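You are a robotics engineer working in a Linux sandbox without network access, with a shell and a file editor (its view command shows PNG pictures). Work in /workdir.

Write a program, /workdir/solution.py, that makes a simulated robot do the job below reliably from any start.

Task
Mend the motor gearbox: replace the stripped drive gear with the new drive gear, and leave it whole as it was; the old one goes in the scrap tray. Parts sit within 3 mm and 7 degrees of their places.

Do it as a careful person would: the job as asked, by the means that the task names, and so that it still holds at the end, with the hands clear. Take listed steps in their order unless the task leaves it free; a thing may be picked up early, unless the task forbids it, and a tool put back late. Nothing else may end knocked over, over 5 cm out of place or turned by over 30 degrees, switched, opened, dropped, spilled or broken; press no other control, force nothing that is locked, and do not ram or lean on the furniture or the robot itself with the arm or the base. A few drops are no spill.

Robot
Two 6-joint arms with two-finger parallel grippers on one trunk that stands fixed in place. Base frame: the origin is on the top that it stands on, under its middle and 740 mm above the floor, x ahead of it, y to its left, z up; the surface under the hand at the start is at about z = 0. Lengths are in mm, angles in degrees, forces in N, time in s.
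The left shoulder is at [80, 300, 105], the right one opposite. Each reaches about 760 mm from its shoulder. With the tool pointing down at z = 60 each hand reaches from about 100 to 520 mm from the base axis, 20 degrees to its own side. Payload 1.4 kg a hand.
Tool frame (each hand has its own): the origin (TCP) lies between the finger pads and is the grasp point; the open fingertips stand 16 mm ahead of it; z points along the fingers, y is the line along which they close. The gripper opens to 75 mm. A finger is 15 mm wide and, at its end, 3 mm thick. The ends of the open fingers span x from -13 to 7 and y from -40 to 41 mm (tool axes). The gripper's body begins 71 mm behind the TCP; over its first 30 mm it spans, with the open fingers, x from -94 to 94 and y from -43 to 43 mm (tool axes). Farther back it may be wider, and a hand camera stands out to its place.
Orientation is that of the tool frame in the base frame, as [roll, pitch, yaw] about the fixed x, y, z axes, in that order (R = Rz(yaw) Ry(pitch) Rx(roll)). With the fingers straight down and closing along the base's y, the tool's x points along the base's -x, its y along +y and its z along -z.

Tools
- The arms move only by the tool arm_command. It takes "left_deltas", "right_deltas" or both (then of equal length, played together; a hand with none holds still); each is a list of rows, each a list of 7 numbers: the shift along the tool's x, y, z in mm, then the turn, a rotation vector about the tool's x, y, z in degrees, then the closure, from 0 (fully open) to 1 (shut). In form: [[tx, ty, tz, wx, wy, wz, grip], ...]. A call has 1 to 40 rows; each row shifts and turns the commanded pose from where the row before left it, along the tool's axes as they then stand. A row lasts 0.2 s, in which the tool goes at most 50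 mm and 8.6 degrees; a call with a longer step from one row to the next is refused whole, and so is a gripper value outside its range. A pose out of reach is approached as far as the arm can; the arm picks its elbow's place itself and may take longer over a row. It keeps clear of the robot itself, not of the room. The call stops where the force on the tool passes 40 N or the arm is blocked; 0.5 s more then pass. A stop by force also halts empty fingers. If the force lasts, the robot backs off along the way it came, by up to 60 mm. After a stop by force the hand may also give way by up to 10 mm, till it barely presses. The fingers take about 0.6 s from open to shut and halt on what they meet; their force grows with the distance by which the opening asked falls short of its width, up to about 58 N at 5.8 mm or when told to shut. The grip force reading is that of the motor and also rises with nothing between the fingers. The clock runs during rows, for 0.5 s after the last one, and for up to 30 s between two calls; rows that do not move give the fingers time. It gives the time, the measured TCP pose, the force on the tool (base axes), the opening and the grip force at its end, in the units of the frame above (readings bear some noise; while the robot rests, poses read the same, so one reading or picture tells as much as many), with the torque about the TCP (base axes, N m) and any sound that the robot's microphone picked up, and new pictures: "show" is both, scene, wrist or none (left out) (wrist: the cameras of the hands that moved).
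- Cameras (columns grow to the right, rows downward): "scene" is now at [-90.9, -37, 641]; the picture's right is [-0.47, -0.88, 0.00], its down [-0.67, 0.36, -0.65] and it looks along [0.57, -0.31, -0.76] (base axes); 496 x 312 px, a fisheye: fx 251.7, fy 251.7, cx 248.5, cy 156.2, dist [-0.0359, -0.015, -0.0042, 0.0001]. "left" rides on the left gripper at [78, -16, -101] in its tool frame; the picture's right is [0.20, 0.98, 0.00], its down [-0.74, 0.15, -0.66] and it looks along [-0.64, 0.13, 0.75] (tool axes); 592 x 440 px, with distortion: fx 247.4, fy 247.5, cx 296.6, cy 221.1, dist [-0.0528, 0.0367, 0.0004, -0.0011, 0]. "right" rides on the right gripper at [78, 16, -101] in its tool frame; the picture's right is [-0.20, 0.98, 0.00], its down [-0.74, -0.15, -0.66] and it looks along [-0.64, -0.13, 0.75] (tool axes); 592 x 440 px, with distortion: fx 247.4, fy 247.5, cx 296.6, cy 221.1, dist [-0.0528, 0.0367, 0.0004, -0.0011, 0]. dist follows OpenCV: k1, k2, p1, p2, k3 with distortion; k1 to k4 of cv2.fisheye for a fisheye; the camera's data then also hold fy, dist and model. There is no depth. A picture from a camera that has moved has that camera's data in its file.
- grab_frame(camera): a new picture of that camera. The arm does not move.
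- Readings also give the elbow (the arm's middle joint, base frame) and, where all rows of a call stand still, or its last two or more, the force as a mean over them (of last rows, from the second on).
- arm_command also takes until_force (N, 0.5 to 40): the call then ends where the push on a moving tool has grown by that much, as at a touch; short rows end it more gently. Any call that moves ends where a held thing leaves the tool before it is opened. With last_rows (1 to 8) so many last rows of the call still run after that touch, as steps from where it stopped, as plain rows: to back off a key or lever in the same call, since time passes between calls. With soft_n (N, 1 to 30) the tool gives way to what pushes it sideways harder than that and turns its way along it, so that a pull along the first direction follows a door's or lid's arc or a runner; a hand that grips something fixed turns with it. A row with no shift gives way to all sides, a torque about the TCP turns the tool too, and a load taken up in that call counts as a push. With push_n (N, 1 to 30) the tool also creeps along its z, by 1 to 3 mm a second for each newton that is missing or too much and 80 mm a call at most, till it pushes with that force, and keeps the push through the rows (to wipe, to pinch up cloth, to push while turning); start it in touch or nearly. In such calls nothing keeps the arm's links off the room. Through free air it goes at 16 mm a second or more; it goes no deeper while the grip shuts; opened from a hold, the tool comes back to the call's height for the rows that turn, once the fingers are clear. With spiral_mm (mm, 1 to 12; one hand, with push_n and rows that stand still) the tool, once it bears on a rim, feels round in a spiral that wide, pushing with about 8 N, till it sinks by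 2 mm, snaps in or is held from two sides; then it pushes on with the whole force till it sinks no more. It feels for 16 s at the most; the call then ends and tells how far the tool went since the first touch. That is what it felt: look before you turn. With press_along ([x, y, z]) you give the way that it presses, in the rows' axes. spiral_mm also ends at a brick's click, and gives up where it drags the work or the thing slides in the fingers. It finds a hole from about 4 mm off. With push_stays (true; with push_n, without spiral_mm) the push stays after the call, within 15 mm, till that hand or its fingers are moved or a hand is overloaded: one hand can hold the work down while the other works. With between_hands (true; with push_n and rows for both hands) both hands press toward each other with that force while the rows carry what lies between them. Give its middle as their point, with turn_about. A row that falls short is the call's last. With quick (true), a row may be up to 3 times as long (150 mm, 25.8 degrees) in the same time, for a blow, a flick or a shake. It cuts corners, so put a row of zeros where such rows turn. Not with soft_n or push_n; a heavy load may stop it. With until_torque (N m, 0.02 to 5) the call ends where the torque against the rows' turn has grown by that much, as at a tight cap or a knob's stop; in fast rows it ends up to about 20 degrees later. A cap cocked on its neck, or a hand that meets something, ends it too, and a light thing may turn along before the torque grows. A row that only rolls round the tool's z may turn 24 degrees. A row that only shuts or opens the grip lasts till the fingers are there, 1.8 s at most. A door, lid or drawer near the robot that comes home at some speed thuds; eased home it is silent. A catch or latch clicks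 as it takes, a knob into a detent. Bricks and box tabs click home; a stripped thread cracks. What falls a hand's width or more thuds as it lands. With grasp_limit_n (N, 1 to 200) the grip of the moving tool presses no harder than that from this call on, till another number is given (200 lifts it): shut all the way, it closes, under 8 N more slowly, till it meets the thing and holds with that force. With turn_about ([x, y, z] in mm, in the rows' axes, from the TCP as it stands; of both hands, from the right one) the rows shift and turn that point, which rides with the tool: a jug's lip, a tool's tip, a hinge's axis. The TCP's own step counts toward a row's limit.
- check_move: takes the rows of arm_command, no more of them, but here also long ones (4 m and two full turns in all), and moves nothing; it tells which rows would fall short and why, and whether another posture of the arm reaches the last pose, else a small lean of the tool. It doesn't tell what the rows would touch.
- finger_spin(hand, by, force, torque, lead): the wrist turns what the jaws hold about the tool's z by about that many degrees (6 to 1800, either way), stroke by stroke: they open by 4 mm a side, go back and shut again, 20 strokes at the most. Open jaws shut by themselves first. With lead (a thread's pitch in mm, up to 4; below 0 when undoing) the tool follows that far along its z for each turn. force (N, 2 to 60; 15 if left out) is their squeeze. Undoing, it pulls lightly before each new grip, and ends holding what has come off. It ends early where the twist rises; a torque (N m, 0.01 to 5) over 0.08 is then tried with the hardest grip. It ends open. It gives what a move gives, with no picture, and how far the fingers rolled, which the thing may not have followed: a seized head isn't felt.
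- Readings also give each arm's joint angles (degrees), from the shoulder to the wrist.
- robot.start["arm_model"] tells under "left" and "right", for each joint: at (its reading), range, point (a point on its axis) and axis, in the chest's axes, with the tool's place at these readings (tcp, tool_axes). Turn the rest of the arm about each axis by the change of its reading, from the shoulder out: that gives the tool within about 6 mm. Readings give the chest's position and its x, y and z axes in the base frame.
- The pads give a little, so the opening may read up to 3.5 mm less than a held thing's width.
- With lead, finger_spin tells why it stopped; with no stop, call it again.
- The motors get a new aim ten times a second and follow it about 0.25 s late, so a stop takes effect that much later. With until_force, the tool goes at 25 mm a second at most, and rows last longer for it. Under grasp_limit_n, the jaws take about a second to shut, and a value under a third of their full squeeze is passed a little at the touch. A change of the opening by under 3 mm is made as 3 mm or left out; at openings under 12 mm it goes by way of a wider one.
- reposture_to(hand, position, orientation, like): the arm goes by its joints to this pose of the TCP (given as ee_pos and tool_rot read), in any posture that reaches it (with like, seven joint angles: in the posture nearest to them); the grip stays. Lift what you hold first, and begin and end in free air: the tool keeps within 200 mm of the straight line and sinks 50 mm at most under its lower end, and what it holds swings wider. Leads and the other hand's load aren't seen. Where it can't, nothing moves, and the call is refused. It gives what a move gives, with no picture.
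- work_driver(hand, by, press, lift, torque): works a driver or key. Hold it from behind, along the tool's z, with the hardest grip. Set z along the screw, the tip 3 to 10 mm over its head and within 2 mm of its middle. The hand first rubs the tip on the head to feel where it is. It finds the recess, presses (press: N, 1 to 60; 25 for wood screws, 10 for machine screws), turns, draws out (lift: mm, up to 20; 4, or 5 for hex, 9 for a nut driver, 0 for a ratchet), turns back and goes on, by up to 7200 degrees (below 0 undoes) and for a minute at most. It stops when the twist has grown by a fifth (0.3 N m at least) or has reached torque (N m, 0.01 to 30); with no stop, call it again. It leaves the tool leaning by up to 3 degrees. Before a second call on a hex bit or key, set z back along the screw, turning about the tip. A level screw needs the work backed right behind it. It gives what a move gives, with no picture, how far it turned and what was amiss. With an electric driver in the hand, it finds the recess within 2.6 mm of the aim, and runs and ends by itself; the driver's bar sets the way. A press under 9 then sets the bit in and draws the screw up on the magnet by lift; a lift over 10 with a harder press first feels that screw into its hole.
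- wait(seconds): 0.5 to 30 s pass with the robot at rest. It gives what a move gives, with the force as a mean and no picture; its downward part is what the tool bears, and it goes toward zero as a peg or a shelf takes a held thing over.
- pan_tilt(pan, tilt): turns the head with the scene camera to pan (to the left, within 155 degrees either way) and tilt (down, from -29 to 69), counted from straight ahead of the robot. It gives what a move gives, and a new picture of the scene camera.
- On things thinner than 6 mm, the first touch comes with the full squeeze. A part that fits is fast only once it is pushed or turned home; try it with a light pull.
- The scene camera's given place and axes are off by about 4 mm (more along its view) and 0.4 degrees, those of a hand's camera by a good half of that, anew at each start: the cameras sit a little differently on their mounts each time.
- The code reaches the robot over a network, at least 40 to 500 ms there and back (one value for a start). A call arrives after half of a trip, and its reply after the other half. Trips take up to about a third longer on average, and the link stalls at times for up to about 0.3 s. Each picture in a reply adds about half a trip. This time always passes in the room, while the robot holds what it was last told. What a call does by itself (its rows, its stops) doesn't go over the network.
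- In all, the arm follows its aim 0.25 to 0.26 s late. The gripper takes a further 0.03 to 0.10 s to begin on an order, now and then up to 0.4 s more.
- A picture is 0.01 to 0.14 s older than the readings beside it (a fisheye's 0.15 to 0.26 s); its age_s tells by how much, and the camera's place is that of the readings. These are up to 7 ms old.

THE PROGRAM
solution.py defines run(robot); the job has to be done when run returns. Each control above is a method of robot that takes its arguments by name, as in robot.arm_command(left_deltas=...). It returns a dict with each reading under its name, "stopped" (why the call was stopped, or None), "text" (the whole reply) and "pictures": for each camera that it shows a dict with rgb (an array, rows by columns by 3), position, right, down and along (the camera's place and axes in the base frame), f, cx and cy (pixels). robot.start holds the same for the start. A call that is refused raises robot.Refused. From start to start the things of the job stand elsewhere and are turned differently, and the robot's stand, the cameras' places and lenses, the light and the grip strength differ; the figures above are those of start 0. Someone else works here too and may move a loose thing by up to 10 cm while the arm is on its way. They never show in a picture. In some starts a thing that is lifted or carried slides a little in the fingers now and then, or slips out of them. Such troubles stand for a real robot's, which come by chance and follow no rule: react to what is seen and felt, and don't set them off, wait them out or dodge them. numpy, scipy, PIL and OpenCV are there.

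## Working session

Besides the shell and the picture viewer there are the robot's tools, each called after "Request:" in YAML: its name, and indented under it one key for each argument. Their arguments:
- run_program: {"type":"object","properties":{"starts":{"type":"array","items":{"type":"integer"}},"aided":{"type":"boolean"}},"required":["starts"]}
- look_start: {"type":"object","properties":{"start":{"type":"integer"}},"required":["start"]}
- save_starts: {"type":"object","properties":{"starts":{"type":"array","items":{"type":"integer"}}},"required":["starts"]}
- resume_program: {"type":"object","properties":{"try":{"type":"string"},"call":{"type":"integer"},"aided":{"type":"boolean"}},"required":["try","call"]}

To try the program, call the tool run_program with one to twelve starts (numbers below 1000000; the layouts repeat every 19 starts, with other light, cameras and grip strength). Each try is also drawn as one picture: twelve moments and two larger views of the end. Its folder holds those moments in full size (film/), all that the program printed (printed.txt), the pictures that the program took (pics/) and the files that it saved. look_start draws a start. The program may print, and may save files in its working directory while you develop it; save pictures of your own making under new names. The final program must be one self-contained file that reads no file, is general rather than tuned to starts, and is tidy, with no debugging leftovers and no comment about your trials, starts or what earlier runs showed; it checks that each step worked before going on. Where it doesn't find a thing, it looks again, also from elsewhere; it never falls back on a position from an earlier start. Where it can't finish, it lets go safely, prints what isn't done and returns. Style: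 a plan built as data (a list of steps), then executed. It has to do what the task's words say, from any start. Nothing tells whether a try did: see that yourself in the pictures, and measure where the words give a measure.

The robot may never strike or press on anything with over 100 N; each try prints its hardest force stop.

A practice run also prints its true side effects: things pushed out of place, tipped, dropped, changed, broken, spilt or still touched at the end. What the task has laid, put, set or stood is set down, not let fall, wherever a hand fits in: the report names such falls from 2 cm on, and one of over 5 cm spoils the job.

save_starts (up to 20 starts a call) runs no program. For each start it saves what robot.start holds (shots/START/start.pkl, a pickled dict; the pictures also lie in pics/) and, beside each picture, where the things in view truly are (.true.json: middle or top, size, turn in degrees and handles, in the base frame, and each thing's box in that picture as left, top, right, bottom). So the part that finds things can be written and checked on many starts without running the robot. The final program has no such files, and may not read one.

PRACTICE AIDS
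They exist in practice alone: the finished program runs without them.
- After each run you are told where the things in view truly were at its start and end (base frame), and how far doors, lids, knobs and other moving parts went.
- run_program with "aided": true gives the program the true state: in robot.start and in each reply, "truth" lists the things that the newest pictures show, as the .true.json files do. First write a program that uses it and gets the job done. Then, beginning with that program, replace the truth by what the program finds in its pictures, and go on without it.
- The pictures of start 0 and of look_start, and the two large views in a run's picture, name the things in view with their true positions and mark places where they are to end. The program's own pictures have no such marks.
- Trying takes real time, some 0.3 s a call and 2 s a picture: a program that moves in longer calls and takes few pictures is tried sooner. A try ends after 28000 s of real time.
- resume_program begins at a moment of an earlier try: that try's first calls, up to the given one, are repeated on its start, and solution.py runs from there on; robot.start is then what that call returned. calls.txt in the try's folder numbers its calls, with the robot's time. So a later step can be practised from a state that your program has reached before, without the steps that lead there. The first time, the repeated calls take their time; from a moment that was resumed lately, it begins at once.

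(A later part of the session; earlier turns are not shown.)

```bash
cd /workdir; cat src/h_search.py; cat src/k_run.py
```

```text
# ----------------------------------------------------------------------------- the search for a missing thing

TILE = 80  # pixels within which a thing's look is taken to stay the same
CLOSE = 330  # mm within which a picture tells how a part lies
PROMISING, LIKELY, CERTAIN = 1.0, 3.0, 6.0  # scores of a lead
LOOKALIKES = {"cover": 180 * np.eye(3), "ratchet": [(180, 0, 0)],  # turns after which a thing looks much the same
              "case": [(0, 0, yaw) for yaw in range(0, 360, 15)], "board": [(0, 0, 180)],
              "spares": [(0, 0, yaw) for yaw in (90, 180, 270)]}


@dataclass
class Lead:
    """A pose that a missing thing may have, with what the pictures say of it."""
    pose: np.ndarray
    centre: np.ndarray
    score: float
    witnesses: int  # pictures from close by that bear it out


class Search:
    """Goes through the pictures taken since a thing went missing, and keeps the best leads."""

    def __init__(self, bench, thing):
        self.bench, self.thing, self.is_part = bench, thing, thing.name in STANCES
        self.views, self.leads, self.inspected = [], [], []
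        riders = [other for other in bench.things.values() if thing in other.lineage()[:-1]]
        self.shapes = [other.shape for other in [thing, *riders]]
        self.seats = [np.eye(4), *(other.seat_on(thing) for other in riders)]
        self.doubt = (6, 6, 6, 15, 15, 15 if thing.name == "cover" else 0.02) if self.is_part else (8, 8, 4, 0.4, 0.4, 6)
        self.hints = [] if thing.last_seen is None else [thing.last_seen] + [
            pose for pose in bench.sockets(thing).values() if np.linalg.norm((pose - thing.last_seen)[:2, 3]) < 60]

    def attitudes(self):
        """The poses, a few degrees apart, in which the thing's middle may be over a point of a level face."""
        if not self.is_part:
            return [upright(0, 0, yaw) for yaw in range(0, 90 if self.thing.name == "tray" else 360, 10)]
        poses, step = [], 15 if self.thing.height > 100 else 30
        for stance in STANCES[self.thing.name]:
            poses += [upright(0, 0, yaw) @ stance.pose() for yaw in range(0, stance.period or 1, step)]
            if not stance.period and self.thing.height < 20:
                poses += [frame(UP * 0.7 * self.thing.radius, turn(42 * bearing(yaw))) @ stance.pose()
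                          for yaw in range(0, 360, 60)]
        return [shifted(pose, self.thing.centre(pose) * (-1, -1, 0)) for pose in poses]

    def grounds(self):
        """Points all over each face that the thing may rest on, with the thing to which that face belongs."""
        (x0, x1), (y0, y1) = TABLE
        points = np.stack(np.meshgrid(np.arange(x0, x1, 2.0), np.arange(y0, y1, 2.0), [0.0]), axis=-1).reshape(-1, 3)
        under, heights = self.bench.floors(points)
        for floor in dict.fromkeys(under) if self.is_part else [None]:
            on = under == floor
            yield floor, points[on] + UP * heights[on, None]
            if floor is self.bench.things["case"]:
                yield floor, points[on] + UP * 64

    def guesses(self, view):
        """The poses at which a picture looks most like the thing."""
        back, attitudes, guesses = inverse(view.eye), self.attitudes(), []
        size = self.thing.radius
        for floor, points in self.grounds():
            local = carry(back, points + UP * min(size, self.thing.height / 2))
            pixels, distance = view.project(local), np.linalg.norm(local, axis=1)
            gaps = np.clip(size * view.focal[0] / distance / 6, 2, 5).round()
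            kept = np.flatnonzero((local[:, 2] > 0.3 * distance) & (distance < 1.9 * view.eye[2, 3]) & view.inside(pixels))
            kept = kept[np.unique(pixels[kept] // (0.8 * gaps[kept, None]) @ (1, 1000), return_index=True)[1]]
            kept = kept[~view.hides(local[kept])]
            tiles = pixels[kept] // TILE @ (1, 1000)
            under = [(floor.shape, back @ floor.pose())] if floor else []
            for tile in set(tiles):
                spots, gap = points[kept[tiles == tile]], np.median(gaps[kept[tiles == tile]]).round()
                here = (self.best_spot(view, under, attitude, spots, gap) for attitude in attitudes)
                guesses += sorted(here, key=lambda guess: -guess[0])[:2 if self.is_part else 6]
        return [pose for _, pose in sorted(guesses, key=lambda guess: -guess[0])[:10]]

    def best_spot(self, view, under, attitude, spots, gap):
        """Of some spots near one another, the one at which the picture is most like the thing in this attitude."""
        back, centre = inverse(view.eye), spots.mean(axis=0)
        edges = self.see(view, under, back @ shifted(attitude, centre))
        weight = edges.length * np.clip(np.linalg.norm(edges.step, axis=1), 0, 0.5)
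        if weight.sum() < 4:
            return -1.0, attitude
        chosen = self.bench.rng.choice(len(weight), 80, p=weight / weight.sum())
        moves = edges.slopes[chosen] @ (back[:3, :3] @ (spots - centre).T)
        scores = edges.likeness(view, moves.transpose(2, 0, 1), gap, chosen).mean(axis=1)
        return scores.max() * min(weight.sum(), 60) ** 0.25, shifted(attitude, spots[scores.argmax()])

    def see(self, view, scene, pose):
        bodies = [(shape, pose @ seat) for shape, seat in zip(self.shapes, self.seats)] + scene
        edges = sight(view, *zip(*bodies), len(self.shapes))
        edges.body[:] = 0
        return edges

    def judge(self, pose):
        """Fits the thing, from near a pose, to the nearest pictures that have it in view."""
        middle, results = self.thing.middle, []
        places = {view: carry(inverse(view.eye), self.thing.centre(pose)) for view in self.views}
        views = sorted((view for view, place in places.items() if place[2] > 30 and view.inside(view.project(place), 0)
                        and not view.hides(place[None])[0]), key=lambda view: np.linalg.norm(places[view]))
        mean, cov = np.zeros(6), np.diag(np.square(self.doubt))

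        def moved(values):
            return pose @ middle @ nudge(values) @ inverse(middle)

        for view in views[:4]:
            def place(values):
                return [inverse(view.eye) @ moved(values)]

            def see(poses):
                return self.see(view, view.scene, poses[0])

            fit = refine(view, see, place, mean, cov, search(view, see, place, mean, cov, self.bench.rng))
            results.append((*fit.weakest, np.linalg.norm(places[view])))
            mean, cov = fit.values, 2 * fit.cov + np.diag(np.minimum(self.doubt, 1.5) ** 2)
        shown, found, distance = np.reshape(results, (-1, 3)).T
        return Lead(moved(mean), self.thing.centre(moved(mean)), np.sqrt(shown) @ (found - (0.35 if self.is_part else 0.25)),
                    np.count_nonzero((shown > 25) & (found > 0.4) & (distance < CLOSE)))

    def plausible(self, pose):
        """Does the thing at this pose rest on something, and not sink into it?"""
        if not self.is_part or any(np.linalg.norm(self.thing.centre(pose) - self.thing.centre(place)) < 4
                                   for place in self.bench.sockets(self.thing).values()):
            return True
        points = carry(pose, self.thing.outline)
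        gaps = [points[:, 2].min()]
        for other in self.bench.known():
            local = carry(inverse(other.pose()), points)
            gaps += [solid.distance(local).min() for solid in other.shape]
        return -5 < gaps[0] and -4.5 < min(gaps) < 7

    def add(self, view):
        """Weighs the old leads, the hints and new guesses against one more picture."""
        self.views.append(view)
        leads = [self.judge(pose) for pose in [*self.hints, *(lead.pose for lead in self.leads), *self.guesses(view)]]
        if leads:
            best = max(leads, key=lambda lead: lead.score).pose
            leads += [self.judge(self.thing.turned(best, by)) for by in LOOKALIKES.get(self.thing.name, ())]
        self.leads = []
        for lead in sorted(leads, key=lambda lead: -lead.score):
            if len(self.leads) < 4 and self.plausible(lead.pose) and not self.near(lead.centre, 15):
                self.leads.append(lead)

    def near(self, point, within):
        return [lead for lead in self.leads if np.linalg.norm(lead.centre - point) < within]

    def best(self, score):
        return self.leads[0] if self.leads and self.leads[0].score > score else None

    def settled(self):
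        lead = self.best(CERTAIN if self.is_part else LIKELY)
        return lead is not None and (not self.is_part or lead.witnesses >= 2)

    def hunch(self):
        """The place of the best lead for a part that has not yet been looked at from close by, or None."""
        for lead in self.leads if self.is_part and len(self.inspected) < 8 else ():
            if lead.score > PROMISING and all(np.linalg.norm(lead.centre - old) > 30 for old in self.inspected):
                self.inspected.append(lead.centre)
                return lead.centre
        return None


# ----------------------------------------------------------------------------- the job

PLAN = [
    ("begin",),
    ("find", "tray"), ("find", "spares"), ("find", "board"), ("find", "case"), ("notice", "easel"),
    ("survey", "tray"), ("survey", "board"), ("survey", "case"),
    ("move", "coil", "board"),
    ("move", "armature", "rest"),
    ("move", "cover", "board"),
    ("move", "bearing", "board"),
    ("move", "ratchet", "board"),
    ("move", "spacer", "board"),
    ("move", "old gear", "tray"),
    ("move", "new gear", "case"),
    ("move", "spacer", "case"),
    ("move", "ratchet", "case"),
    ("move", "bearing", "case"),
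    ("move", "cover", "case"),
    ("move", "armature", "case"),
    ("move", "coil", "case"),
    ("confirm", "old gear", "tray"),
    ("clear",),
]


def run(robot):
    worker = Worker(robot)
    for number, (skill, *names) in enumerate(PLAN):
        try:
            worker.perform(skill, names)
        except Stuck as reason:
            worker.give_up()
            print(f"Stopped, as {reason}. Not done:", "; ".join(" ".join(step) for step in PLAN[number:]))
            return
    print("Done.")
```

```bash
cd /workdir; cat src/i_plan.py
```

```text
# ----------------------------------------------------------------------------- grasps, places and routes

ROOM = 24  # mm kept between a travelling hand and anything else
MARGINS = (10, 5, 0)  # mm to spare where a hand works: the most that can be had is taken
JAW_GAPS = 18, 10  # mm by which the open fingers are wider than a part, and that in a cramped place
BACK_OFF = 55  # mm from which one hand comes straight in to take a part from the other
COURSES = np.outer((0, 15, 30, 50, 70, 90, 100, 108), (1, -1)).ravel()[1:]  # of the fingers, from the arm's own heading
ATTITUDES = [*((0, pitch) for pitch in (44, 52, 70, 88)), *product((95, -95), (100, 112, 124))]  # course and pitch
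LOOKOUTS = ((85, 130), (72, 120), (78, 170), (58, 110), (70, 200), (58, 235))  # pitch and height of a hand that looks


@dataclass(frozen=True)
class Grasp:
    """In a part's frame: the tool, and a frame between the pads with x along the fingers' course and y across it."""
    tool: np.ndarray
    pivot: np.ndarray
    width: float
    spread: float

    def backed(self, by):
        return self.tool @ frame((0, 0, -by))


def grasp_of(stance, grip, course, pitch, gap=JAW_GAPS[0]):
    axes, back = tool_axes(course, pitch), inverse(stance.pose()) @ frame((grip.along, 0, 0))
    place = -axes @ (1, 0, 14)
    place[2] = grip.toe - min(axes[2] @ (x, 0, 16) for x in FINGERTIP)
    return Grasp(back @ frame(place, axes), back @ upright(0, 0, course, grip.toe + 4), grip.width,
                 min(grip.width + gap, FULL_WIDTH))


def hold_of(arm):
    """The grasp by which a hand holds its part."""
    return Grasp(inverse(arm.held.seat_on(arm)), arm.held.pivot, arm.held_width, arm.spread)


def toe_of(tool):
    """The height of the fingertips."""
    return min(carry(tool, (x, 0, 16))[2] for x in FINGERTIP)


def parking(arm):
    """Where a hand waits: up, drawn in and off the middle of the table."""
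    course = 45 if arm.side == "left" else 0
    return frame(np.r_[arm.points[0, :2], 235] + 230 * bearing(course), tool_axes(course, 58))


def placed(balls, poses):
    """All the balls at all the poses."""
    return np.vstack([np.c_[carry(pose, balls[:, :3]), balls[:, 3]] for pose in poses])


def body_of(part):
    """Points all over a part, as balls in its frame."""
    points = np.vstack([part.outline * (share, share, 1) for share in (1, 0.5)])
    return np.c_[points, np.zeros(len(points))]


def gap_of(balls, others):
    return (cdist(balls[:, :3], others[:, :3]) - balls[:, 3:] - others[:, 3]).min()


def axes_of(first, second):
    """Axes with x along `first`, and y toward `second`."""
    third = unit(np.cross(first, second))
    return np.c_[unit(first), np.cross(third, unit(first)), third]


class Planner:
    """Chooses among the ways of doing a thing one that is within reach and clear of all that is known."""

    def __init__(self, bench):
        self.bench = bench

    def load(self, arm):
        """Balls, in the tool's frame, that hold the hand and what it carries."""
        balls = [arm.balls(width) for width in (arm.width, arm.opening or arm.width)]
        return np.vstack(balls + [placed(body_of(arm.held), [arm.held.seat_on(arm)])] if arm.held else balls)

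    def room(self, arm, balls, without=None, floor=None):
        """The least gap between an arm's balls and all but the thing `without`; or all that is higher than `floor`."""
        middles, other = balls[:, :3], self.bench.other(arm)
        gaps = [solid.distance(middles) - 10 for solid in OFF_LIMITS]
        if floor is None:
            blind = not all(self.bench.things[name].known() for name in FIXTURES)
            gaps.append(middles[:, 2] - 180 * blind)
        if other.offers:
            theirs = placed(self.load(other), [other.pose()])
            gaps.append((cdist(middles, theirs[:, :3]) - theirs[:, 3]).min(axis=1))
        else:
            waits = parking(other)
            gaps.append(PARKED_ARM.distance(carry(inverse(upright(*waits[:2, 3], course_of(waits))), middles)))
        for thing, pose in self.bench.obstacles():
            if thing is not without:
                local = carry(inverse(pose), middles)
                gaps += [solid.distance(local) for solid in thing.shape
                         if floor is None or abs(pose[2, 2]) < 0.98 or carry(pose, UP * solid.z1)[2] > floor + 1]
        return (np.min(gaps, axis=0) - balls[:, 3]).min()

    def rise(self, part, pose, grasp):
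        """How far the hand goes straight down to, and up from, a part at this pose."""
        rises = [30, carry(pose, part.outline)[:, 2].max() + 15 - toe_of(pose @ grasp.tool)]
        for parent, place in self.bench.sockets(part).items():
            if np.linalg.norm((place - pose)[:2, 3]) < 15:
                rises.append(socket_of(part, parent).stops[0] + 10 - pose[2, 3])
        return max(rises)

    def suits(self, arm, part, pose, grasp, margin):
        """Can the open hand go straight down to the part at this pose, and up again?"""
        if not 160 + 4 * margin < arm.polar(pose[:3, 3])[1] < 720:
            return False
        poses = [above(pose @ grasp.tool, height) for height in np.linspace(0, self.rise(part, pose, grasp), 5)]
        balls, floor = placed(arm.balls(grasp.spread), poses), carry(pose, part.outline)[:, 2].min()
        return ((balls[:, 2] - balls[:, 3]).min() > floor - 4.5 and self.room(arm, balls, part, floor) > margin - 3
                and arm.joints_for(poses[0], margin=2 + 0.4 * margin) is not None
                and arm.joints_for(poses[-1], margin=1 + 0.4 * margin, tips=(0, 4 - 0.4 * margin)) is not None)

    def holds(self, part, pose, margin, every):
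        """The arms and grasps that can take a part at this pose; of grasps that differ only in spin, one or `every`."""
        stance, foot = footing(part.name, pose)
        grips = stance.grips if margin == 0 or stance is not STANCES[part.name][0] else stance.grips[:1]
        for grip, pitch, arm in product(grips, stance.pitches, self.bench.nearest(pose[:3, 3])):
            courses = [] if stance.period else arm.polar(pose[:3, 3])[0] - heading(foot[:3, 0]) + COURSES
            grasps = (grasp_of(stance, grip, course, pitch, JAW_GAPS[margin == 0]) for course in [*courses, 0, 180])
            fitting = (grasp for grasp in grasps if self.suits(arm, part, pose, grasp, margin))
            yield from ((arm, grasp) for grasp in islice(fitting, None if every or stance.period else 1))

    def spots(self, arm, part, parent):
        """Free places for a part on a thing's floor or on the table, in that thing's frame, the handiest first."""
        height, *half = FLOORS[parent.name] if parent else (0, 150, 500)
        counts = (np.array(half) - part.radius - 8) // 14
        spots = np.stack(np.meshgrid(*(14 * np.arange(-count, count + 1) for count in counts), [height]), axis=-1)
        spots = spots.reshape(-1, 3) + (0 if parent else (300, 0, 0))
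        places, free = carry(pose_of(parent), spots), []
        reaches = {other: np.linalg.norm(places[:, :2] - other.points[0, :2], axis=1) for other in self.bench.arms}
        if parent is None:
            costs = sum(np.abs(reach - 330) for reach in reaches.values())
        elif parent.name == "board":
            to_case = np.linalg.norm(places - self.bench.things["case"].pose()[:3, 3], axis=1)
            costs = np.abs(reaches[arm] - 290) + to_case * (0.5 if part.height < 20 else -0.3)
        else:
            costs = np.linalg.norm(spots[:, :2], axis=1)
        for i in np.argsort(costs):
            column = np.array([(*places[i] + UP * z, part.radius) for z in (5, part.height)])
            if all(np.linalg.norm(spots[i] - spot) > 22 for spot in free) and self.room(arm, column, part, height) > 14:
                free.append(spots[i])
            if len(free) == (36 if parent else 12):
                break
        return free

    def route(self, arm, goal):
        """Joint angles along the lowest clear way to a pose."""
        end, balls, routes = arm.joints_for(goal, tips=SMALL_TIPS), self.load(arm), []
        if end is None:
            raise Mishap(f"the {arm.side} hand cannot reach {goal[:3, 3].round()}")
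        at_ends = self.room(arm, placed(balls, [arm.pose(), goal]))
        for height in range(int(min(arm.pose()[2, 3], goal[2, 3])), 340, 15):
            knots = [arm.joints, self.raised(arm, arm.pose(), height), self.raised(arm, goal, height), end]
            if any(knot is None for knot in knots):
                continue
            legs = [np.linspace(a, b, 2 + int(np.abs(b - a).max() / 1.5)) for a, b in zip(knots, knots[1:])]
            up, across, down = (self.room(arm, placed(balls, [arm.pose(joints=joints) for joints in leg])) for leg in legs)
            if min(up, down) > min(3, at_ends - 3) and across > min(3, at_ends - 1):
                routes.append((min(across, min(up, down) + max(0, ROOM + 3 - at_ends), ROOM), np.vstack(legs)))
                if routes[-1][0] == ROOM:
                    break
        if not routes:
            raise Mishap(f"the {arm.side} hand has no clear way to {goal[:3, 3].round()}")
        return max(routes, key=lambda route: route[0] // 3)[1]

    @staticmethod
    def raised(arm, pose, height):
        """Joint angles that have the tool over this pose at `height` or more, tipped if need be."""
        course, reach = arm.polar(pose[:3, 3])
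        lift = max(0, height - pose[2, 3])
        outward = bearing(course) * np.clip(220 - reach, 0, lift)
        return arm.joints_for(shifted(pose, UP * lift + outward), tips=range(0, 46, 3))

    def vantage(self, arm, point, aside):
        """A clear pose from which the hand's camera has a point in plain view, or None."""
        course, balls = arm.polar(point)[0] + aside, self.load(arm)
        for (pitch, height), ahead in product(LOOKOUTS, (24, 16, 29, 8)):
            pose = frame(UP * height, tool_axes(course, pitch))
            eye = carry(pose, arm.mount[:3, 3])
            back = (eye[2] - point[2]) / np.tan(np.radians(pitch - ahead)) + eye @ bearing(course)
            pose = shifted(pose, point * (1, 1, 0) - bearing(course) * back)
            if (arm.polar(pose[:3, 3])[1] > 170 and arm.joints_for(pose, margin=3) is not None
                    and self.room(arm, placed(balls, [pose])) > ROOM):
                return pose
        return None


class Errand:
    """Chooses the next step that brings a part nearer to its target."""

    def __init__(self, planner, part, target):
        self.planner, self.bench, self.part, self.target = planner, planner.bench, part, target
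        self.stances, self.board = STANCES[part.name], planner.bench.things["board"]
        self.spots, self.finals = cache(planner.spots), cache(self.grasps_that_finish)

    def steps(self):
        """Steps of the best kind that can be done, as (skill, arguments): each by another grasp."""
        part, held = self.part, isinstance(self.part.parent, Arm)
        holds = cache(lambda margin, every: [(part.parent, hold_of(part.parent))] if held
                      else list(self.planner.holds(part, part.pose(), margin, every)))
        for sequel in (self.as_it_was, self.direct, self.relay, self.tip_over, self.turn_over):
            any_found = False
            for margin in MARGINS:
                for arm, grasp in holds(margin, sequel == self.turn_over or sequel == self.as_it_was and self.keeps_spin()):
                    for step in islice(sequel(arm, grasp, margin), 1):
                        any_found = True
                        yield step if held else ("take", arm, part, grasp)
            if any_found:
                return

    def keeps_spin(self):
        return self.target.name == "case"

    def puts(self, arm, grasp, margin, parent, courses, stance=None):
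        """The ways to put the part on `parent` by this grasp; with no `courses`, turned as it was."""
        part, base, socket, stance = self.part, pose_of(parent), socket_of(self.part, parent), stance or self.stances[0]
        tool = stance.pose() @ grasp.tool
        if tool[2, 2] > -0.6 or part.name == "armature" and (stance is self.stances[0]) != bool(socket):
            return
        for spot in [socket.place] if socket else self.spots(arm, part, parent):
            away = arm.polar(carry(base, spot))[0] - heading(base[:3, 0]) - course_of(tool)
            for yaw in [0] if courses is None else away + courses:
                seat = upright(*spot[:2], yaw, spot[2]) @ stance.pose()
                if self.planner.suits(arm, part, base @ seat, grasp, margin) and (
                        socket or self.planner.room(arm, placed(body_of(part), [base @ seat]), part, spot[2]) > 10):
                    yield "put", arm, parent, seat

    def as_it_was(self, arm, grasp, margin):
        """Straight to the target: on the case turned as it was, elsewhere with the hand turned but little."""
        return self.puts(arm, grasp, margin, self.target, None if self.keeps_spin() else COURSES[:7]) if margin else ()

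    def direct(self, arm, grasp, margin):
        """Straight to the target, with any spin that makes no difference."""
        return self.puts(arm, grasp, margin, self.target, None if self.keeps_spin() and self.stances[0].period else COURSES)

    def grasps_that_finish(self, stance):
        """The arms and grasps by which the part can go straight to the target from this stance."""
        grasps = [grasp_of(stance, stance.grips[0], course, pitch)
                  for pitch in stance.pitches for course in ((0, 180) if stance.period else (0,))]
        return [(arm, grasp) for arm, grasp in product(self.bench.arms, grasps) if any(self.direct(arm, grasp, 3))]

    def leads_on(self, stance, pose):
        for arm, grasp in self.finals(stance):
            spins = [0] if stance.period else arm.polar(pose[:3, 3])[0] - heading(pose[:3, 0]) + COURSES[:5]
            if any(self.planner.suits(arm, self.part, pose @ upright(0, 0, spin), grasp, 5) for spin in spins):
                return True
        return False

    def relay(self, arm, grasp, margin):
        """To a place from which the other hand or another grasp can take it on."""
        parents = [thing for thing in self.bench.sockets(self.part) if thing is not self.target and self.part.name == "armature"]
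        for stance, parent in product(self.stances[:1 + (self.part.height > 50)], [*parents, None, self.board]):
            for step in self.puts(arm, grasp, margin, parent, COURSES, stance) if self.finals(stance) else ():
                if self.leads_on(stance, pose_of(parent) @ step[-1]):
                    yield step

    def lay(self, arm, grasp, margin):
        """To a free spot of the table, as low as the hand can get it; what leans will then lie down."""
        seats = []
        for (course, pitch), spot in product(ATTITUDES, self.spots(arm, self.part, None)):
            pose = frame(rotation=tool_axes(arm.polar(spot)[0] + course, pitch)) @ inverse(grasp.tool)
            lowest = min(carry(pose, self.part.outline)[:, 2].min(), toe_of(pose @ grasp.tool) - 1.5)
            seats.append(shifted(pose, spot - (*self.part.centre(pose)[:2], lowest)))
        for seat in sorted(seats, key=lambda seat: round(self.part.centre(seat)[2])):
            if self.planner.suits(arm, self.part, seat, grasp, margin):
                yield "put", arm, None, seat

    def tip_over(self, arm, grasp, margin):
        """Down so that it tips upright, if this grasp cannot stand it so."""
        if self.part.name == "armature" or any(self.puts(arm, grasp, margin, None, COURSES[:5])):
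            return ()
        return (step for step in self.lay(arm, grasp, margin) if lean_of(step[-1]) < (55 if self.part.height < 20 else 30))

    def asides(self, arm, grasp):
        """The ways to put the held part out of the way: in a socket off the case, standing free, or as it will lie."""
        parents = [*(thing for thing in self.bench.sockets(self.part) if thing.name != "case"), self.board, None]
        for margin, parent in product(MARGINS, parents):
            yield from self.puts(arm, grasp, margin, parent, COURSES)
        yield from self.lay(arm, grasp, 0)

    def turn_over(self, arm, grasp, margin):
        """To the other hand, which takes it by a grasp that can stand it upright."""
        other, stance = self.bench.other(arm), self.stances[0]
        if self.part.name == "armature" or grasp.tool[2, 2] < -0.75:
            return
        mine = np.vstack([placed(arm.balls(grasp.width), [grasp.tool]),
                          placed(arm.balls(grasp.spread), [grasp.backed(by) for by in (0, 15, 30)])])
        seconds = []
        for grip, course, pitch in product(stance.grips, range(0, 360, stance.period or 30), {*stance.pitches, 52}):
            second = grasp_of(stance, grip, course, pitch)
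            sight_line = np.linspace(carry(second.tool, other.mount[:3, 3]), second.pivot[:3, 3], 8)[:-2]
            theirs = np.vstack([placed(other.balls(second.width), [second.tool]), np.c_[sight_line, np.full(6, 4)],
                                placed(other.balls(second.spread), [second.backed(by) for by in (0, 15, 30)])])
            seconds.append((min(gap_of(mine, theirs), 12) - 0.5 * stance.grips.index(grip), second))
        for gap, second in sorted(seconds, key=lambda pair: -pair[0])[:12]:
            if gap > margin / 2 - 1:
                yield from (("hand_over", arm, second, pose) for pose in self.meetings(arm, grasp, second, margin))

    def meetings(self, arm, grasp, second, margin):
        """Poses of the part in free air at which both hands can work on it."""
        other, ours, theirs = self.bench.other(arm), grasp.tool[:3, 2], second.tool[:3, 2]
        for dip, swing, x, z in product((45, 70, 20, 0), (0, 20, -20), (300, 240), (270, 220)):
            across, onward = turn(UP * swing) @ (0, -arm.outward, 0), tool_axes(swing, dip)[:, 2]
            rotation = axes_of(across, onward) @ axes_of(ours - theirs, ours + theirs).T
            pose = frame((x, 0, z) - rotation @ second.pivot[:3, 3], rotation)
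            tools = [(hand, pose @ each.backed(by)) for hand, each in ((arm, grasp), (other, second)) for by in (0, BACK_OFF)]
            if ((pose @ second.tool @ other.mount)[2, 2] < 0.25
                    and all(hand.joints_for(tool, margin=5 + margin) is not None for hand, tool in tools)
                    and all(self.planner.room(hand, placed(hand.balls(FULL_WIDTH), [tool]), self.part) > ROOM
                            for hand, tool in tools)):
                yield pose
```

```bash
cd /workdir; cat src/j_skill.py
```

```text
# ----------------------------------------------------------------------------- skills

HELD_DOUBT = (0.7, 0.4, 0.6, 0.6, 0.8, 0.4)  # along the fingers' course, across it and up; and about these
POSTURE_DOUBT = (0.2, 0.3, 0.3, 1.5, 1.5, 1.0)  # of the joints' offsets in a posture that is new to an arm
GLANCES = ((320, 60, 0), (330, 260, 0), (380, -130, 0))  # where the head looks
SWEEP = [np.array((x, y, 0.0)) for x in (150, 310, 470) for y in range(-330, 620, 185)]  # and where the hands do
TRIES = 7


class Worker:
    """What the robot can do with the things on the bench. Each skill checks its outcome and raises Mishap."""

    def __init__(self, robot):
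        self.bench = Bench(robot)
        self.planner = Planner(self.bench)
        self.exits = {}  # for a hand at its work, the direction in which it leaves and the level at which it is free
        self.parked = set()
        self.vouched = set()  # things that were missed, but then found where they had been
        self.failures = 0  # in the present step

    # ---- going about

    def look(self, arm, expected=None):
        """Learns from a hand's picture, which must not speak against a thing that it should show."""
        self.bench.look(arm)
        for thing in expected.lineage() if expected else ():
            loose = thing.name != "rest" and not isinstance(thing.parent, Arm)
            if loose and thing not in self.vouched and self.bench.seen.get(thing, 1) < GONE:
                raise Lost(thing)

    def leave(self, arm):
        """Takes a hand straight out from its work."""
        direction, level = self.exits.get(arm, (UP, 0))
        for _ in range(3):
            short = level - arm.pose()[:3, 3] @ direction
            if short > 4:
                arm.go(shifted(arm.pose(), short * direction), pace=8 if arm.held else 15)
        self.exits.pop(arm, None)

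    def park(self, arm):
        if arm not in self.parked:
            self.leave(arm)
            arm.follow(self.planner.route(arm, parking(arm)), pace=20 if arm.held else 35, look=False)
            self.parked.add(arm)

    def travel(self, arm, goal):
        if not self.bench.other(arm).offers:
            self.park(self.bench.other(arm))
        self.leave(arm)
        self.parked.discard(arm)
        arm.follow(self.planner.route(arm, goal), pace=20 if arm.held else 35)

    def arrive(self, arm, goal, thing):
        """Travels to a pose by a thing, and judges that thing's place afresh from there."""
        self.travel(arm, goal)
        for each in thing.lineage() if thing else ():
            if each.loose():
                self.bench.belief.blur(each.block, (1.2, 1.2, 0, 0, 0, 0.6))
        self.look(arm, thing)

    def settle(self, arm, aim, within, thing):
        """Brings the tool to a pose that each new picture of a thing may correct."""
        blocked = 0
        for _ in range(4):
            goal = aim()
            if span(arm.pose(), goal) < 4 * within and apart(arm.pose(), goal) < within:
                return
            arm.go(goal, pace=12)
            blocked += apart(arm.pose(), goal) > 5.5
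            if blocked > 1:
                raise Mishap(f"something is in the way of the {arm.side} hand")
            self.look(arm, thing)

    def begin(self):
        for arm in self.bench.arms:
            arm.find_mount(self.bench.rng)
        self.clear()

    def clear(self):
        for arm in sorted(self.bench.arms, key=lambda arm: arm.offers):
            self.park(arm)

    # ---- finding

    def views_of(self, point, count):
        """Brings a free hand's camera to bear on a point from one side after another."""
        free = [arm for arm in self.bench.nearest(point) if not arm.held]
        for arm, aside in product(free, (0, 45, -45, 80, -80)):
            arm.opening = 15
            goal = self.planner.vantage(arm, point, aside) if count else None
            if goal is not None:
                self.travel(arm, goal)
                count -= 1
                yield arm

    def first_views(self, search):
        """Cameras that bear on where a thing was last seen, then on the whole table."""
        last = GLANCES[0] if search.thing.last_seen is None else search.thing.last_seen[:3, 3] * (1, 1, 0)
        if search.is_part:
            yield from (arm for arm in self.bench.arms if arm not in self.parked)
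            yield from self.views_of(last + UP * 15, 1)
        for point in GLANCES[:1 if search.is_part else None]:
            self.clear()
            self.bench.head.aim_at(point)
            yield self.bench.head
        for point in sorted(SWEEP, key=lambda point: np.linalg.norm(point - last)):
            yield from self.views_of(point, 1)

    def all_views(self, search):
        """After each first view, close views of what seems to be the thing, for as long as it seems so."""
        for camera in self.first_views(search):
            yield camera
            while (point := search.hunch()) is not None:
                for arm in self.views_of(point, 4):
                    yield arm
                    if not any(lead.score > PROMISING for lead in search.near(point, 30)):
                        break

    def find(self, thing):
        """Looks for a thing until the pictures leave no doubt."""
        search = Search(self.bench, thing)
        for camera in self.all_views(search):
            search.add(self.bench.look(camera))
            if search.settled():
                break
        if search.best(LIKELY) is None:
            raise Stuck(f"the {thing.name} was not found")
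        self.bench.adopt(thing, search.best(LIKELY).pose)
        if thing.last_seen is not None and span(thing.last_seen, thing.pose()) < 8:
            self.vouched.add(thing)
        self.bench.look(camera)

    def notice(self, thing):
        """Looks with the head for a thing that only has to be kept clear of."""
        search = Search(self.bench, thing)
        for point in GLANCES:
            if not search.settled():
                self.bench.head.aim_at(point)
                search.add(self.bench.look(self.bench.head))
        if search.settled():
            self.bench.adopt(thing, search.best(LIKELY).pose)

    def survey(self, thing):
        """Looks at a thing from close by, which also tells how the arm's readings are off."""
        point = carry(thing.pose(), UP * thing.height / 2)
        arm = self.bench.nearest(point)[0]
        for aside in (20, -20):
            goal = self.planner.vantage(arm, point, aside)
            if goal is not None:
                self.travel(arm, goal)
                self.look(arm, thing)

    # ---- taking and putting

    def seize(self, arm, part, grasp, way_out, start):
        """Comes in on a part from `start` mm along `way_out`, and grips it."""
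        def aim(by):
            return shifted(part.pose() @ grasp.tool, by * way_out)

        arm.opening = arm.spread = grasp.spread
        self.arrive(arm, aim(start), part)
        self.settle(arm, partial(aim, start), 3, part)
        self.exits[arm] = way_out, aim(start)[:3, 3] @ way_out
        for short in (0, 2, 3.5):  # fingers that meet a wider part under this one try higher up
            self.settle(arm, partial(aim, short), 1.3, part)
            arm.grip(0)
            excess = arm.width - grasp.width
            if -3.5 < excess < 2.5:
                seat = inverse(arm.pose()) @ part.pose()
                part.put(arm, shifted(seat, carry(seat, grasp.pivot[:3, 3]) * (0, -1, 0)), HELD_DOUBT, grasp.pivot)
                arm.held, arm.held_width = part, arm.width
                arm.bear(WEIGHTS[part.name])
                return
            arm.grip(arm.spread, look=False)
            if excess < 0:
                break
        raise Lost(part)

    @staticmethod
    def let_go(arm):
        arm.held = None
        arm.bear(0)
        arm.grip(arm.spread, look=False)

    def take(self, arm, part, grasp):
        """Grips a part and lifts it clear."""
        self.seize(arm, part, grasp, UP, self.planner.rise(part, part.pose(), grasp))
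        self.leave(arm)
        self.look(arm)

    def hand_over(self, arm, grasp, pose):
        """Holds the part out at this pose; the other hand takes it by this grasp and stands it upright."""
        part, other = arm.held, self.bench.other(arm)
        self.travel(arm, pose @ hold_of(arm).tool)
        self.look(arm)
        arm.offers = True
        for each in (arm, other):
            self.bench.belief.blur(each.offsets, POSTURE_DOUBT)
        self.seize(other, part, grasp, -(part.pose() @ grasp.tool)[:3, 2], BACK_OFF)
        self.exits = {arm: (-arm.pose()[:3, 2], BACK_OFF - arm.pose()[:3, 3] @ arm.pose()[:3, 2])}
        arm.offers, other.offers = False, True
        self.let_go(arm)
        self.park(arm)
        other.offers = False
        for each in (arm, other):
            self.bench.belief.blur(each.offsets, POSTURE_DOUBT)
        self.look(other)
        self.set_aside(other)
        part.lose()
        self.find(part)

    def feel(self, arm, centre, radius):
        """Rubs the held part round on the rim that it rests on, pressing lightly, for it to sink in."""
        angles = np.arange(0, 541, 30)
        radii = radius * np.minimum(1, np.minimum(angles, 540 - angles) / 90)
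        poses = [shifted(centre, size * bearing(angle)) for angle, size in zip(angles, radii)]
        arm.play(arm.through(poses)[1:], press=WEIGHTS[arm.held.name] + 1.5)

    def lower(self, arm, aim, within, home):
        """Lowers the held part to a pose, feeling for the way where it is held up; `home` presses it down there."""
        press = WEIGHTS[arm.held.name] + 1.5
        arm.go(aim(), pace=5, press=press * home)
        for radius in (0, 2, 3, 4.5, 6, None):
            self.bench.look(arm, slides=radius != 0)
            high = arm.pose()[2, 3] - aim()[2, 3]
            if high < within:
                return
            if radius == 0:
                arm.go(aim(), pace=5, press=press)
            elif radius:
                self.feel(arm, above(aim(), high - 1), radius)
        raise Mishap(f"the {arm.held.name} stays {high:.0f} mm high")

    @staticmethod
    def snap_in(arm):
        """Pushes the held part straight down, ever harder, till it is heard to snap in."""
        joints, press = arm.joints, 6
        while not arm.snapped and arm.force[2] < 32 and press < 46:
            press += 4
            arm.play([joints] * 3, press=(press - 2, press, press), look=False)
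        arm.play([joints] * 8, press=np.linspace(press, 3, 8), look=False)
        if not arm.snapped:
            raise Mishap(f"the {arm.held.name} does not snap in")

    def put(self, arm, parent, seat):
        """Sets the held part down, lets go and makes sure that it stays."""
        part = arm.held
        socket, rise = socket_of(part, parent), self.planner.rise(part, pose_of(parent) @ seat, hold_of(arm))
        first, *stops = [stop - seat[2, 3] for stop in socket.stops] if socket else [8]

        def aim(height):
            return above(pose_of(parent) @ seat, height) @ hold_of(arm).tool

        self.arrive(arm, aim(rise), parent)
        self.exits[arm], arm.snapped = (UP, aim(rise)[2, 3]), False
        self.settle(arm, partial(aim, first), 0.9 if socket else 3, parent)
        for stop in stops:
            self.lower(arm, partial(aim, stop), 2.5, False)
        self.lower(arm, partial(aim, 0), 3 if socket else 7, True)
        if socket and socket.snaps:
            self.snap_in(arm)
        where = inverse(pose_of(parent)) @ part.pose()
        part.strayed = False
        if socket:
            self.bench.mount(part, parent)
            part.seat = seat
        elif lean_of(seat) < 1:
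            part.put(parent, upright(*where[:2, 3], heading(where[:3, 0]), seat[2, 3]), flat(1.2, 1.5 * (part.name == "cover")))
        else:
            part.lose()
        self.let_go(arm)
        self.leave(arm)
        if part.known():
            self.look(arm, part)
        else:
            self.find(part)

    def set_aside(self, arm):
        for _, *arguments in Errand(self.planner, arm.held, None).asides(arm, hold_of(arm)):
            return self.put(*arguments)
        raise Stuck(f"there is no place for the {arm.held.name}")

    def move(self, part, target):
        """Takes a part to its target: by way of the table or the other hand where no single grasp will do."""
        for _ in range(12):
            if part.parent is target and not part.strayed:
                return
            steps = list(islice(Errand(self.planner, part, target).steps(), 1 + 2 * self.failures))
            if not steps:
                break
            skill, *arguments = steps[-1]
            getattr(self, skill)(*arguments)
        if target.name != "tray" or isinstance(part.parent, Arm) or self.bench.floors(part.centre(part.pose())[None])[0][0] is not target:
            raise Stuck(f"the {part.name} cannot be brought to the {target.name}")

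    def confirm(self, part, target):
        """Looks once more that a part is on its target."""
        self.survey(part)
        self.move(part, target)

    # ---- mishaps

    def free_hands(self):
        """Takes both hands out from their work; one that has lost its part opens first."""
        for arm in self.bench.arms:
            if arm.slipped() and arm.held.parent is arm:
                arm.held.lose()
            if arm.held and arm.held.parent is not arm:
                self.let_go(arm)
        for arm in self.bench.arms:
            self.leave(arm)
        if any(arm.offers for arm in self.bench.arms):
            self.clear()
        for arm in self.bench.arms:
            arm.offers = False

    def regain(self, mishap):
        """After a mishap: finds what is missing, and sets a part that would not go in aside to be taken anew."""
        things = self.bench.things
        if isinstance(mishap, Lost) and not isinstance(mishap.thing.parent, Arm):
            mishap.thing.lose()
        self.free_hands()
        for name in (*FIXTURES, *STANCES):
            if things[name].seat is None and things[name].last_seen is not None:
                self.find(things[name])
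        for arm in self.bench.arms:
            if arm.held and not isinstance(mishap, Lost):
                self.set_aside(arm)

    def perform(self, skill, names):
        """Does one step of the plan, trying again after each mishap."""
        mishap, self.vouched = None, set()
        for self.failures in range(TRIES):
            try:
                if mishap:
                    self.regain(mishap)
                return getattr(self, skill)(*(self.bench.things[name] for name in names))
            except Mishap as error:
                print(f"{skill} {' to '.join(names)}: {error}")
                mishap = error
        raise Stuck(mishap)

    def give_up(self):
        """Sets down what is held, and takes the hands clear."""
        for _ in range(3):
            try:
                self.free_hands()
                for arm in self.bench.arms:
                    if arm.held:
                        self.set_aside(arm)
                return self.clear()
            except (Mishap, Stuck) as error:
                print(f"letting go: {error}")
```

```bash
cd /workdir/dev; cat mk.sh main.py dbg.py vz.py ed.py pl.py pr.py
```

```text
#!/bin/bash
cd /workdir; cat src/[a-z]_*.py dev/dbg.py dev/${1:-main}.py > solution.py; python -m py_compile solution.py
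TN = {'case': 'drill gear case', 'board': 'strip-down board', 'spares': 'spares board', 'tray': 'scrap tray', 'coil': 'field coil', 'armature': 'armature', 'cover': 'gear cover',
      'bearing': 'ball bearing', 'ratchet': 'hammer ratchet', 'spacer': 'spindle spacer', 'old gear': 'stripped drive gear', 'new gear': 'drive gear'}
SPY = None
def pname(p): return getattr(p, 'name', getattr(p, 'side', None))
_look = Bench.look
def look(s, camera, **k):
    t0 = time.process_time(); arm = isinstance(camera, Arm); before = camera.eye(); bp = camera.pose() if arm else before
    view = _look(s, camera, **k)
    err = ''
    for t in SPY.last.get('truth', []):
        for k, v in TN.items():
            th = s.things[k]
            if v == t['name'] and th.known() and (th is camera.held or th is FOCUS[0] or th is FOCUS[1]):
                p = th.pose(); c = carry(p, UP * (th.height / 2 if k in STANCES else t['centre'][2]))
                err += ' %s%s t%s/%.1f' % (k, (c - t['centre']).round(1), t['tilt'], lean_of(p))
    say('LOOK', SPY.n, pname(camera) or 'head', '%.1fs' % (time.process_time() - t0), ' '.join('%s %.2f' % (t.name, f) for t, f in s.seen.items()), 'moved', gap_between(bp, camera.pose() if arm else camera.eye()).round(1),
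        'held %s' % s.belief.mean[camera.held.block].round(1) if camera.held else '', 'ERR' + err if err else '')
    im = camera.picture['rgb'][:, :, ::-1]
    if view.scene:
        e = sight(view, *zip(*view.scene))
        if len(e.body): e.miss, e.worth = e.match(view, 0.8)
        im = overlay(camera.picture, e, 2)
    cv2.imwrite('v%03d%s.jpg' % (SPY.n, '' if arm else 'h'), im, [cv2.IMWRITE_JPEG_QUALITY, 70])
    keep('look', dict(n=SPY.n, side=pname(camera) or 'scene', pic={k: (cv2.imencode('.jpg', v, [cv2.IMWRITE_JPEG_QUALITY, 95])[1] if k == 'rgb' else v) for k, v in camera.picture.items()}, eye=camera.eye(), truth=dict(SPY.truth),
                      **(dict(mount=camera.mount, width=camera.width, joints=camera.joints) if arm else {}),
                      things={t.name: (t.pose(), pname(t.parent)) for t in s.known()}))
    return view
Bench.look = look
FOCUS = [None, None]
def traced(cls, name, after=None, loud=False):
    f = getattr(cls, name)
    def g(s, *a, **k):
        label = [pname(x) if isinstance(x, (Thing, Arm)) else x for x in a if isinstance(x, (Thing, Arm, int, float, bool, str))]
        if name == 'take': FOCUS[:] = a[1], a[1].lineage()[0]
        if name == 'put': FOCUS[:] = a[0].held, a[1].lineage()[0] if a[1] else None
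        if name == 'find': FOCUS[:] = a[0], None
        say('>>', name, *label, '#%d' % SPY.n); t0 = time.process_time()
        try: r = f(s, *a, **k)
        except (Mishap, Stuck) as m:
            say('!!', name, *label, m)
            if not getattr(m, 'told', 0): m.told = 1; print('#%d' % SPY.n, name, *label, '-', m)
            raise
        if after: say('<<', name, after(s, r, *a), '%.0fs' % (time.process_time() - t0))
        if loud and loud(s, r, *a): print('#%d' % SPY.n, name, *label, after(s, r, *a) if after else '')
        return r
    setattr(cls, name, g)
def where(th): return (th.centre(th.pose()).round(), 'lean %.0f' % lean_of(th.pose()), 'yaw %.0f' % heading(th.pose()[:3, 0]), pname(th.parent)) if th.known() else None
for n_ in ('move', 'take', 'seize', 'survey', 'park', 'regain', 'give_up'): traced(Worker, n_)
traced(Worker, 'feel', loud=lambda *a: True)
traced(Worker, 'hand_over', loud=lambda *a: True)
traced(Worker, 'put', lambda s, r, arm, parent, seat: (pname(parent), seat[:3, 3].round(), round(lean_of(seat))), loud=lambda s, r, arm, parent, seat: parent is None)
traced(Worker, 'find', lambda s, r, th: where(th), loud=lambda s, r, th: th.last_seen is not None)
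traced(Worker, 'notice', lambda s, r, th: where(th), loud=lambda s, r, th: not th.known())
traced(Worker, 'settle', lambda s, r, arm, aim, *a: gap_between(aim(), arm.pose()).round(1))
traced(Worker, 'lower', lambda s, r, arm, aim, *a: gap_between(aim(), arm.pose()).round(1))
traced(Search, 'add', lambda s, r, *a: [(l.centre.round().tolist(), round(lean_of(l.pose)), round(l.score, 1), l.witnesses) for l in s.leads])
traced(Arm, 'find_mount', lambda s, r, *a: r, loud=lambda s, r, *a: not r)
_run = run
def run(robot):
    global SPY
    SPY = Spy(robot)
    _run(SPY)
    print('calls', SPY.n, 'time', SPY.last.get('time_s'), 'cpu %.0f' % time.process_time())
# ---- development only
import pickle, time, re
np.set_printoptions(suppress=True, linewidth=200, precision=2)
LOGF = None
def say(*a):
    with open('notes.txt', 'a') as f: print(*a, file=f)
def keep(tag, item):
    with open('log.pkl', 'ab') as f: pickle.dump((tag, item), f)
class Spy:
    def __init__(s, robot): s._r = robot; s.start = robot.start; s.Refused = robot.Refused; s.n = 0; s.last = robot.start; s.truth = {}; s._t(robot.start)
    def _t(s, r):
        for t in r.get('truth', []): s.truth[t['name']] = t
    def __getattr__(s, k):
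        f = getattr(s._r, k)
        def call(**kw):
            r = f(**kw); s.n += 1; s.last = r; s._t(r)
            rows = kw.get('left_deltas') or kw.get('right_deltas') or []
            heard = [l for l in r['text'].split('\n') if 'heard' in l]
            side = 'right' if 'right_deltas' in kw else 'left'
            say(f'  #{s.n} {k} {len(rows)}', {a: b for a, b in kw.items() if 'deltas' not in a and b != 'none'}, 't', r.get('time_s'), side, r.get(side + '_ee_pos'), 'F', r.get(side + '_contact_force'), 'w', r.get(side + '_grip_width'), r.get(side + '_grasp_force'), r.get('stopped') or '',
                [l for l in r['text'].split('\n') if not re.match(r'(left|right)_|time_s|chest|head pan', l)][:6] if r.get('stopped') or 'reach' in r['text'] or 'spiral_mm' in kw else '', *heard)
            if heard: print('#%d' % s.n, *heard)
            return r
        return call
def overlay(pic, edges, sc=2, flip=True):
    im = cv2.resize(np.ascontiguousarray(pic['rgb'][:, :, ::-1]), None, fx=sc, fy=sc, interpolation=cv2.INTER_CUBIC)
    miss = getattr(edges, 'miss', np.zeros(len(edges.pixels))); worth = getattr(edges, 'worth', np.ones(len(edges.pixels)))
    for p, m, w in zip(edges.pixels, miss, worth):
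        c = (0, 255, 0) if abs(m) < 1 and w > 0.25 else (255, 0, 255)
        q = np.round((p + 0.5) * sc - 0.5).astype(int); k = 2 if sc >= 2 else 1
        if 0 <= q[0] < im.shape[1] and 0 <= q[1] < im.shape[0]: im[q[1]:q[1] + k, q[0]:q[0] + k] = c
    return np.ascontiguousarray(im[::-1, ::-1]) if flip and pic['model'] != 'fisheye' else im
import sys,os,glob
src=''.join(open(f).read() for f in sorted(glob.glob('/workdir/src/[a-z]_*.py')))+open('/workdir/dev/dbg.py').read()
exec(compile(src,'src','exec'))
from ld import load
def campose(p):
    return frame(p['position'],Rotation.from_matrix(np.array([p['right'],p['down'],p['along']]).T).as_matrix())
def toolpose(r,side): return frame(r[side+'_ee_pos'],Rotation.from_euler('xyz',r[side+'_tool_rot'],degrees=True).as_matrix())
def tile(ims,cols,out):
    h=max(i.shape[0] for i in ims); w=max(i.shape[1] for i in ims)
    ims=[np.pad(i,((0,h-i.shape[0]),(0,w-i.shape[1]),(0,0))) for i in ims]
    while len(ims)%cols: ims.append(np.zeros_like(ims[0]))
    cv2.imwrite(out,np.vstack([np.hstack(ims[i:i+cols]) for i in range(0,len(ims),cols)]))
class Fake:
    def __init__(s,n): s.start=pickle.load(open(f'/workdir/shots/{n}/start.pkl','rb'))
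def logs(run):
    out=[]
    with open(f'/workdir/runs/{run}/log.pkl','rb') as f:
        while True:
            try: out.append(pickle.load(f))
            except EOFError: return out
def sub(f,a,b):
    f='/workdir/src/'+f; s=open(f).read(); assert s.count(a)==1,(f,a,s.count(a)); open(f,'w').write(s.replace(a,b))
def between(f,a,b,new):
    f='/workdir/src/'+f; s=open(f).read(); assert s.count(a)==1,(f,a,s.count(a)); i=s.index(a); j=s.index(b,i+1) if b else len(s); open(f,'w').write(s[:i]+new+s[j:])
# offline: plan the whole job on the true layouts
from vz import *
import json
N={'case':'drill gear case','board':'strip-down board','spares':'spares board','tray':'scrap tray'}
def truth(n): return {t['name']:t for f in glob.glob(f'/workdir/shots/{n}/pics/*.true.json') for t in json.load(open(f))['things']}
class Sim:
    handed=False
    def __init__(s,n):
        s.W=Worker(Fake(n)); s.B=s.W.bench; s.P=s.W.planner; s.T=s.B.things; tr=truth(n); s.out=[]; s.worst=999
        for a in s.B.arms: s.goto(a,parking(a),False); s.W.parked.add(a)
        s.worst=999; s.out=[]
        s.ok=all(v in tr for v in N.values())
        if not s.ok: return
        for k,v in N.items(): s.T[k].put(None,upright(*tr[v]['centre'][:2],tr[v]['yaw']),flat(1,1))
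        e=tr['gearbox leaflet']; s.T['easel'].put(None,upright(*e['centre'][:2],e['yaw'])@frame((0,-96,0)),flat(1,1))
    def goto(s,arm,goal,other=True):
        o=s.B.other(arm); P=s.P
        if other and o not in s.W.parked and not o.offers: s.goto(o,parking(o),False); s.W.parked.add(o)
        s.W.parked.discard(arm)
        path=P.route(arm,goal); poses=[arm.pose(joints=j) for j in path]; r=P.room(arm,placed(P.load(arm),poses)); s.worst=min(s.worst,r)
        if r<3: s.out.append('<room %.0f ends %.0f %.0f>'%(r,P.room(arm,placed(P.load(arm),[arm.pose()])),P.room(arm,placed(P.load(arm),[goal]))))
        arm.joints=path[-1]; return max(p[2,3] for p in poses)
    def hold(s,arm,part,g): part.put(arm,inverse(g.tool),HELD_DOUBT,g.pivot); arm.held=part; arm.spread=g.spread; arm.width=arm.held_width=g.width; arm.opening=0
    def move(s,part,target):
        P=s.P
        for _ in range(10):
            if part.parent is target and not part.strayed: return True
            t0=time.time(); step=next(Errand(P,part,None).asides(part.parent,hold_of(part.parent)) if s.handed else Errand(P,part,target).steps(),None); s.handed=False; dt=time.time()-t0
            if step is None: raise Mishap('no way '+part.name)
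            sk,arm,*a=step; f=lambda t:'%s%d/%d/p%d'%(arm.side[0].upper(),arm.polar(t[:3,3])[1],wrap(course_of(t)-arm.polar(t[:3,3])[0]),round(np.degrees(np.arctan2(-t[2,2],-t[2,0]))))
            if sk=='take':
                g=a[1]; arm.opening=arm.width=g.spread; src=part.pose(); s.goto(arm,above(src@g.tool,P.rise(part,src,g))); s.hold(arm,part,g); s.out.append(part.name[:5]+' '+f(src@g.tool))
            elif sk=='put':
                to,seat=a; g=hold_of(arm); dst=pose_of(to)@seat; z=s.goto(arm,above(dst@g.tool,P.rise(part,dst,g))); s.out[-1]+='>'+f(dst@g.tool)+' z%d'%z+('' if to is target else ' VIA %s'%(to.name if to else 'table'))
                part.put(to,seat,flat(1)); arm.held=None; arm.width=arm.opening=g.spread; part.strayed=False
                if lean_of(seat)>1:
                    s.out[-1]+=' DUMP%d'%lean_of(seat)
                    if part.height<60 and abs(lean_of(seat)-90)>18: s.B.adopt(part,upright(*seat[:2,3])@STANCES[part.name][0 if lean_of(seat)<90 or part.name!='ratchet' else 2].pose())
                    else:
                        st,foot=footing(part.name,part.turned(seat,UP*heading(-seat[2,:2])) if part.name!='cover' else seat); s.B.adopt(part,upright(*foot[:2,3],heading(foot[:3,0]))@st.pose())
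            else:
                g,pose=a; o=s.B.other(arm); mine=hold_of(arm); s.goto(arm,pose@mine.tool); arm.offers=True; o.opening=o.width=g.spread; s.goto(o,pose@g.backed(BACK_OFF)); o.joints=o.joints_for(pose@g.tool)
                s.out[-1]+=' HAND %s %s ang%d p%d'%(arm.joints.round(),o.joints.round(),np.degrees(np.arccos(mine.tool[:3,2]@g.tool[:3,2])),np.degrees(np.arcsin(-g.tool[2,2])))
                s.handed=True; s.hold(o,part,g); arm.held=None; arm.offers=False; o.offers=True; arm.width=arm.opening=mine.spread; arm.joints=arm.joints_for(pose@mine.backed(BACK_OFF)); s.goto(arm,parking(arm)); s.W.parked.add(arm); o.offers=False
            if dt>3: s.out[-1]+=' (%.0fs)'%dt
        raise Mishap('loop '+part.name)
if __name__=='__main__':
  for n in map(int,sys.argv[1:]):
    t0=time.time(); S=Sim(n); T=S.T
    if not S.ok: print(n,'missing'); continue
    try:
      for skill,*names in PLAN:
        if skill in('survey','confirm'):
            th=T[names[0]]; point=carry(th.pose(),UP*th.height/2); arm=S.B.nearest(point)[0]
            for aside in (20,-20):
                g=S.P.vantage(arm,point,aside)
                if g is None: S.out.append('NOVANT '+th.name)
                else: S.goto(arm,g)
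        if skill=='move': S.move(T[names[0]],T[names[1]])
    except Mishap as m: S.out.append('FAIL '+str(m))
    print(n,'%.0fs room %.0f'%(time.time()-t0,S.worst),' | '.join(S.out),flush=True)
# offline: plan the recovery from the recorded drops
from pl import *
D=pickle.load(open('/tmp/drops.pkl','rb')); TP={**pickle.load(open('/tmp/tp0.pkl','rb')),**pickle.load(open('/tmp/tp1.pkl','rb'))}
for n in map(int,sys.argv[1:]):
    S=Sim(n); T=S.T; B=S.B
    for skill,*names in PLAN:
        if skill!='move': continue
        part,target=T[names[0]],T[names[1]]; old=(part.parent,part.seat); js=[a.joints for a in B.arms]; pk=set(S.W.parked)
        for i,d in enumerate(D):
            if d['start']!=n or d['name']!=part.name or i not in TP: continue
            part.lose(); Se=Search(B,part)
            if not Se.plausible(TP[i]): continue
            for a in B.arms: a.joints=a.joints_for(parking(a)); S.W.parked.add(a)
            B.adopt(part,TP[i]); S.out=['']; t0=time.time(); pp=part.pose()
            try: S.move(part,target)
            except Mishap as m: S.out.append('FAIL '+str(m))
            print(n,i,part.name,'->',target.name,part.centre(pp).round(),'%.0f'%lean_of(pp),'%.0fs'%(time.time()-t0),' | '.join(S.out),flush=True)
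        for a,j in zip(B.arms,js): a.held=None; a.offers=False; a.joints=j; a.width=a.opening=40
        S.W.parked=pk; part.put(*old,flat(1)); part.strayed=False
        S.move(part,target)
```

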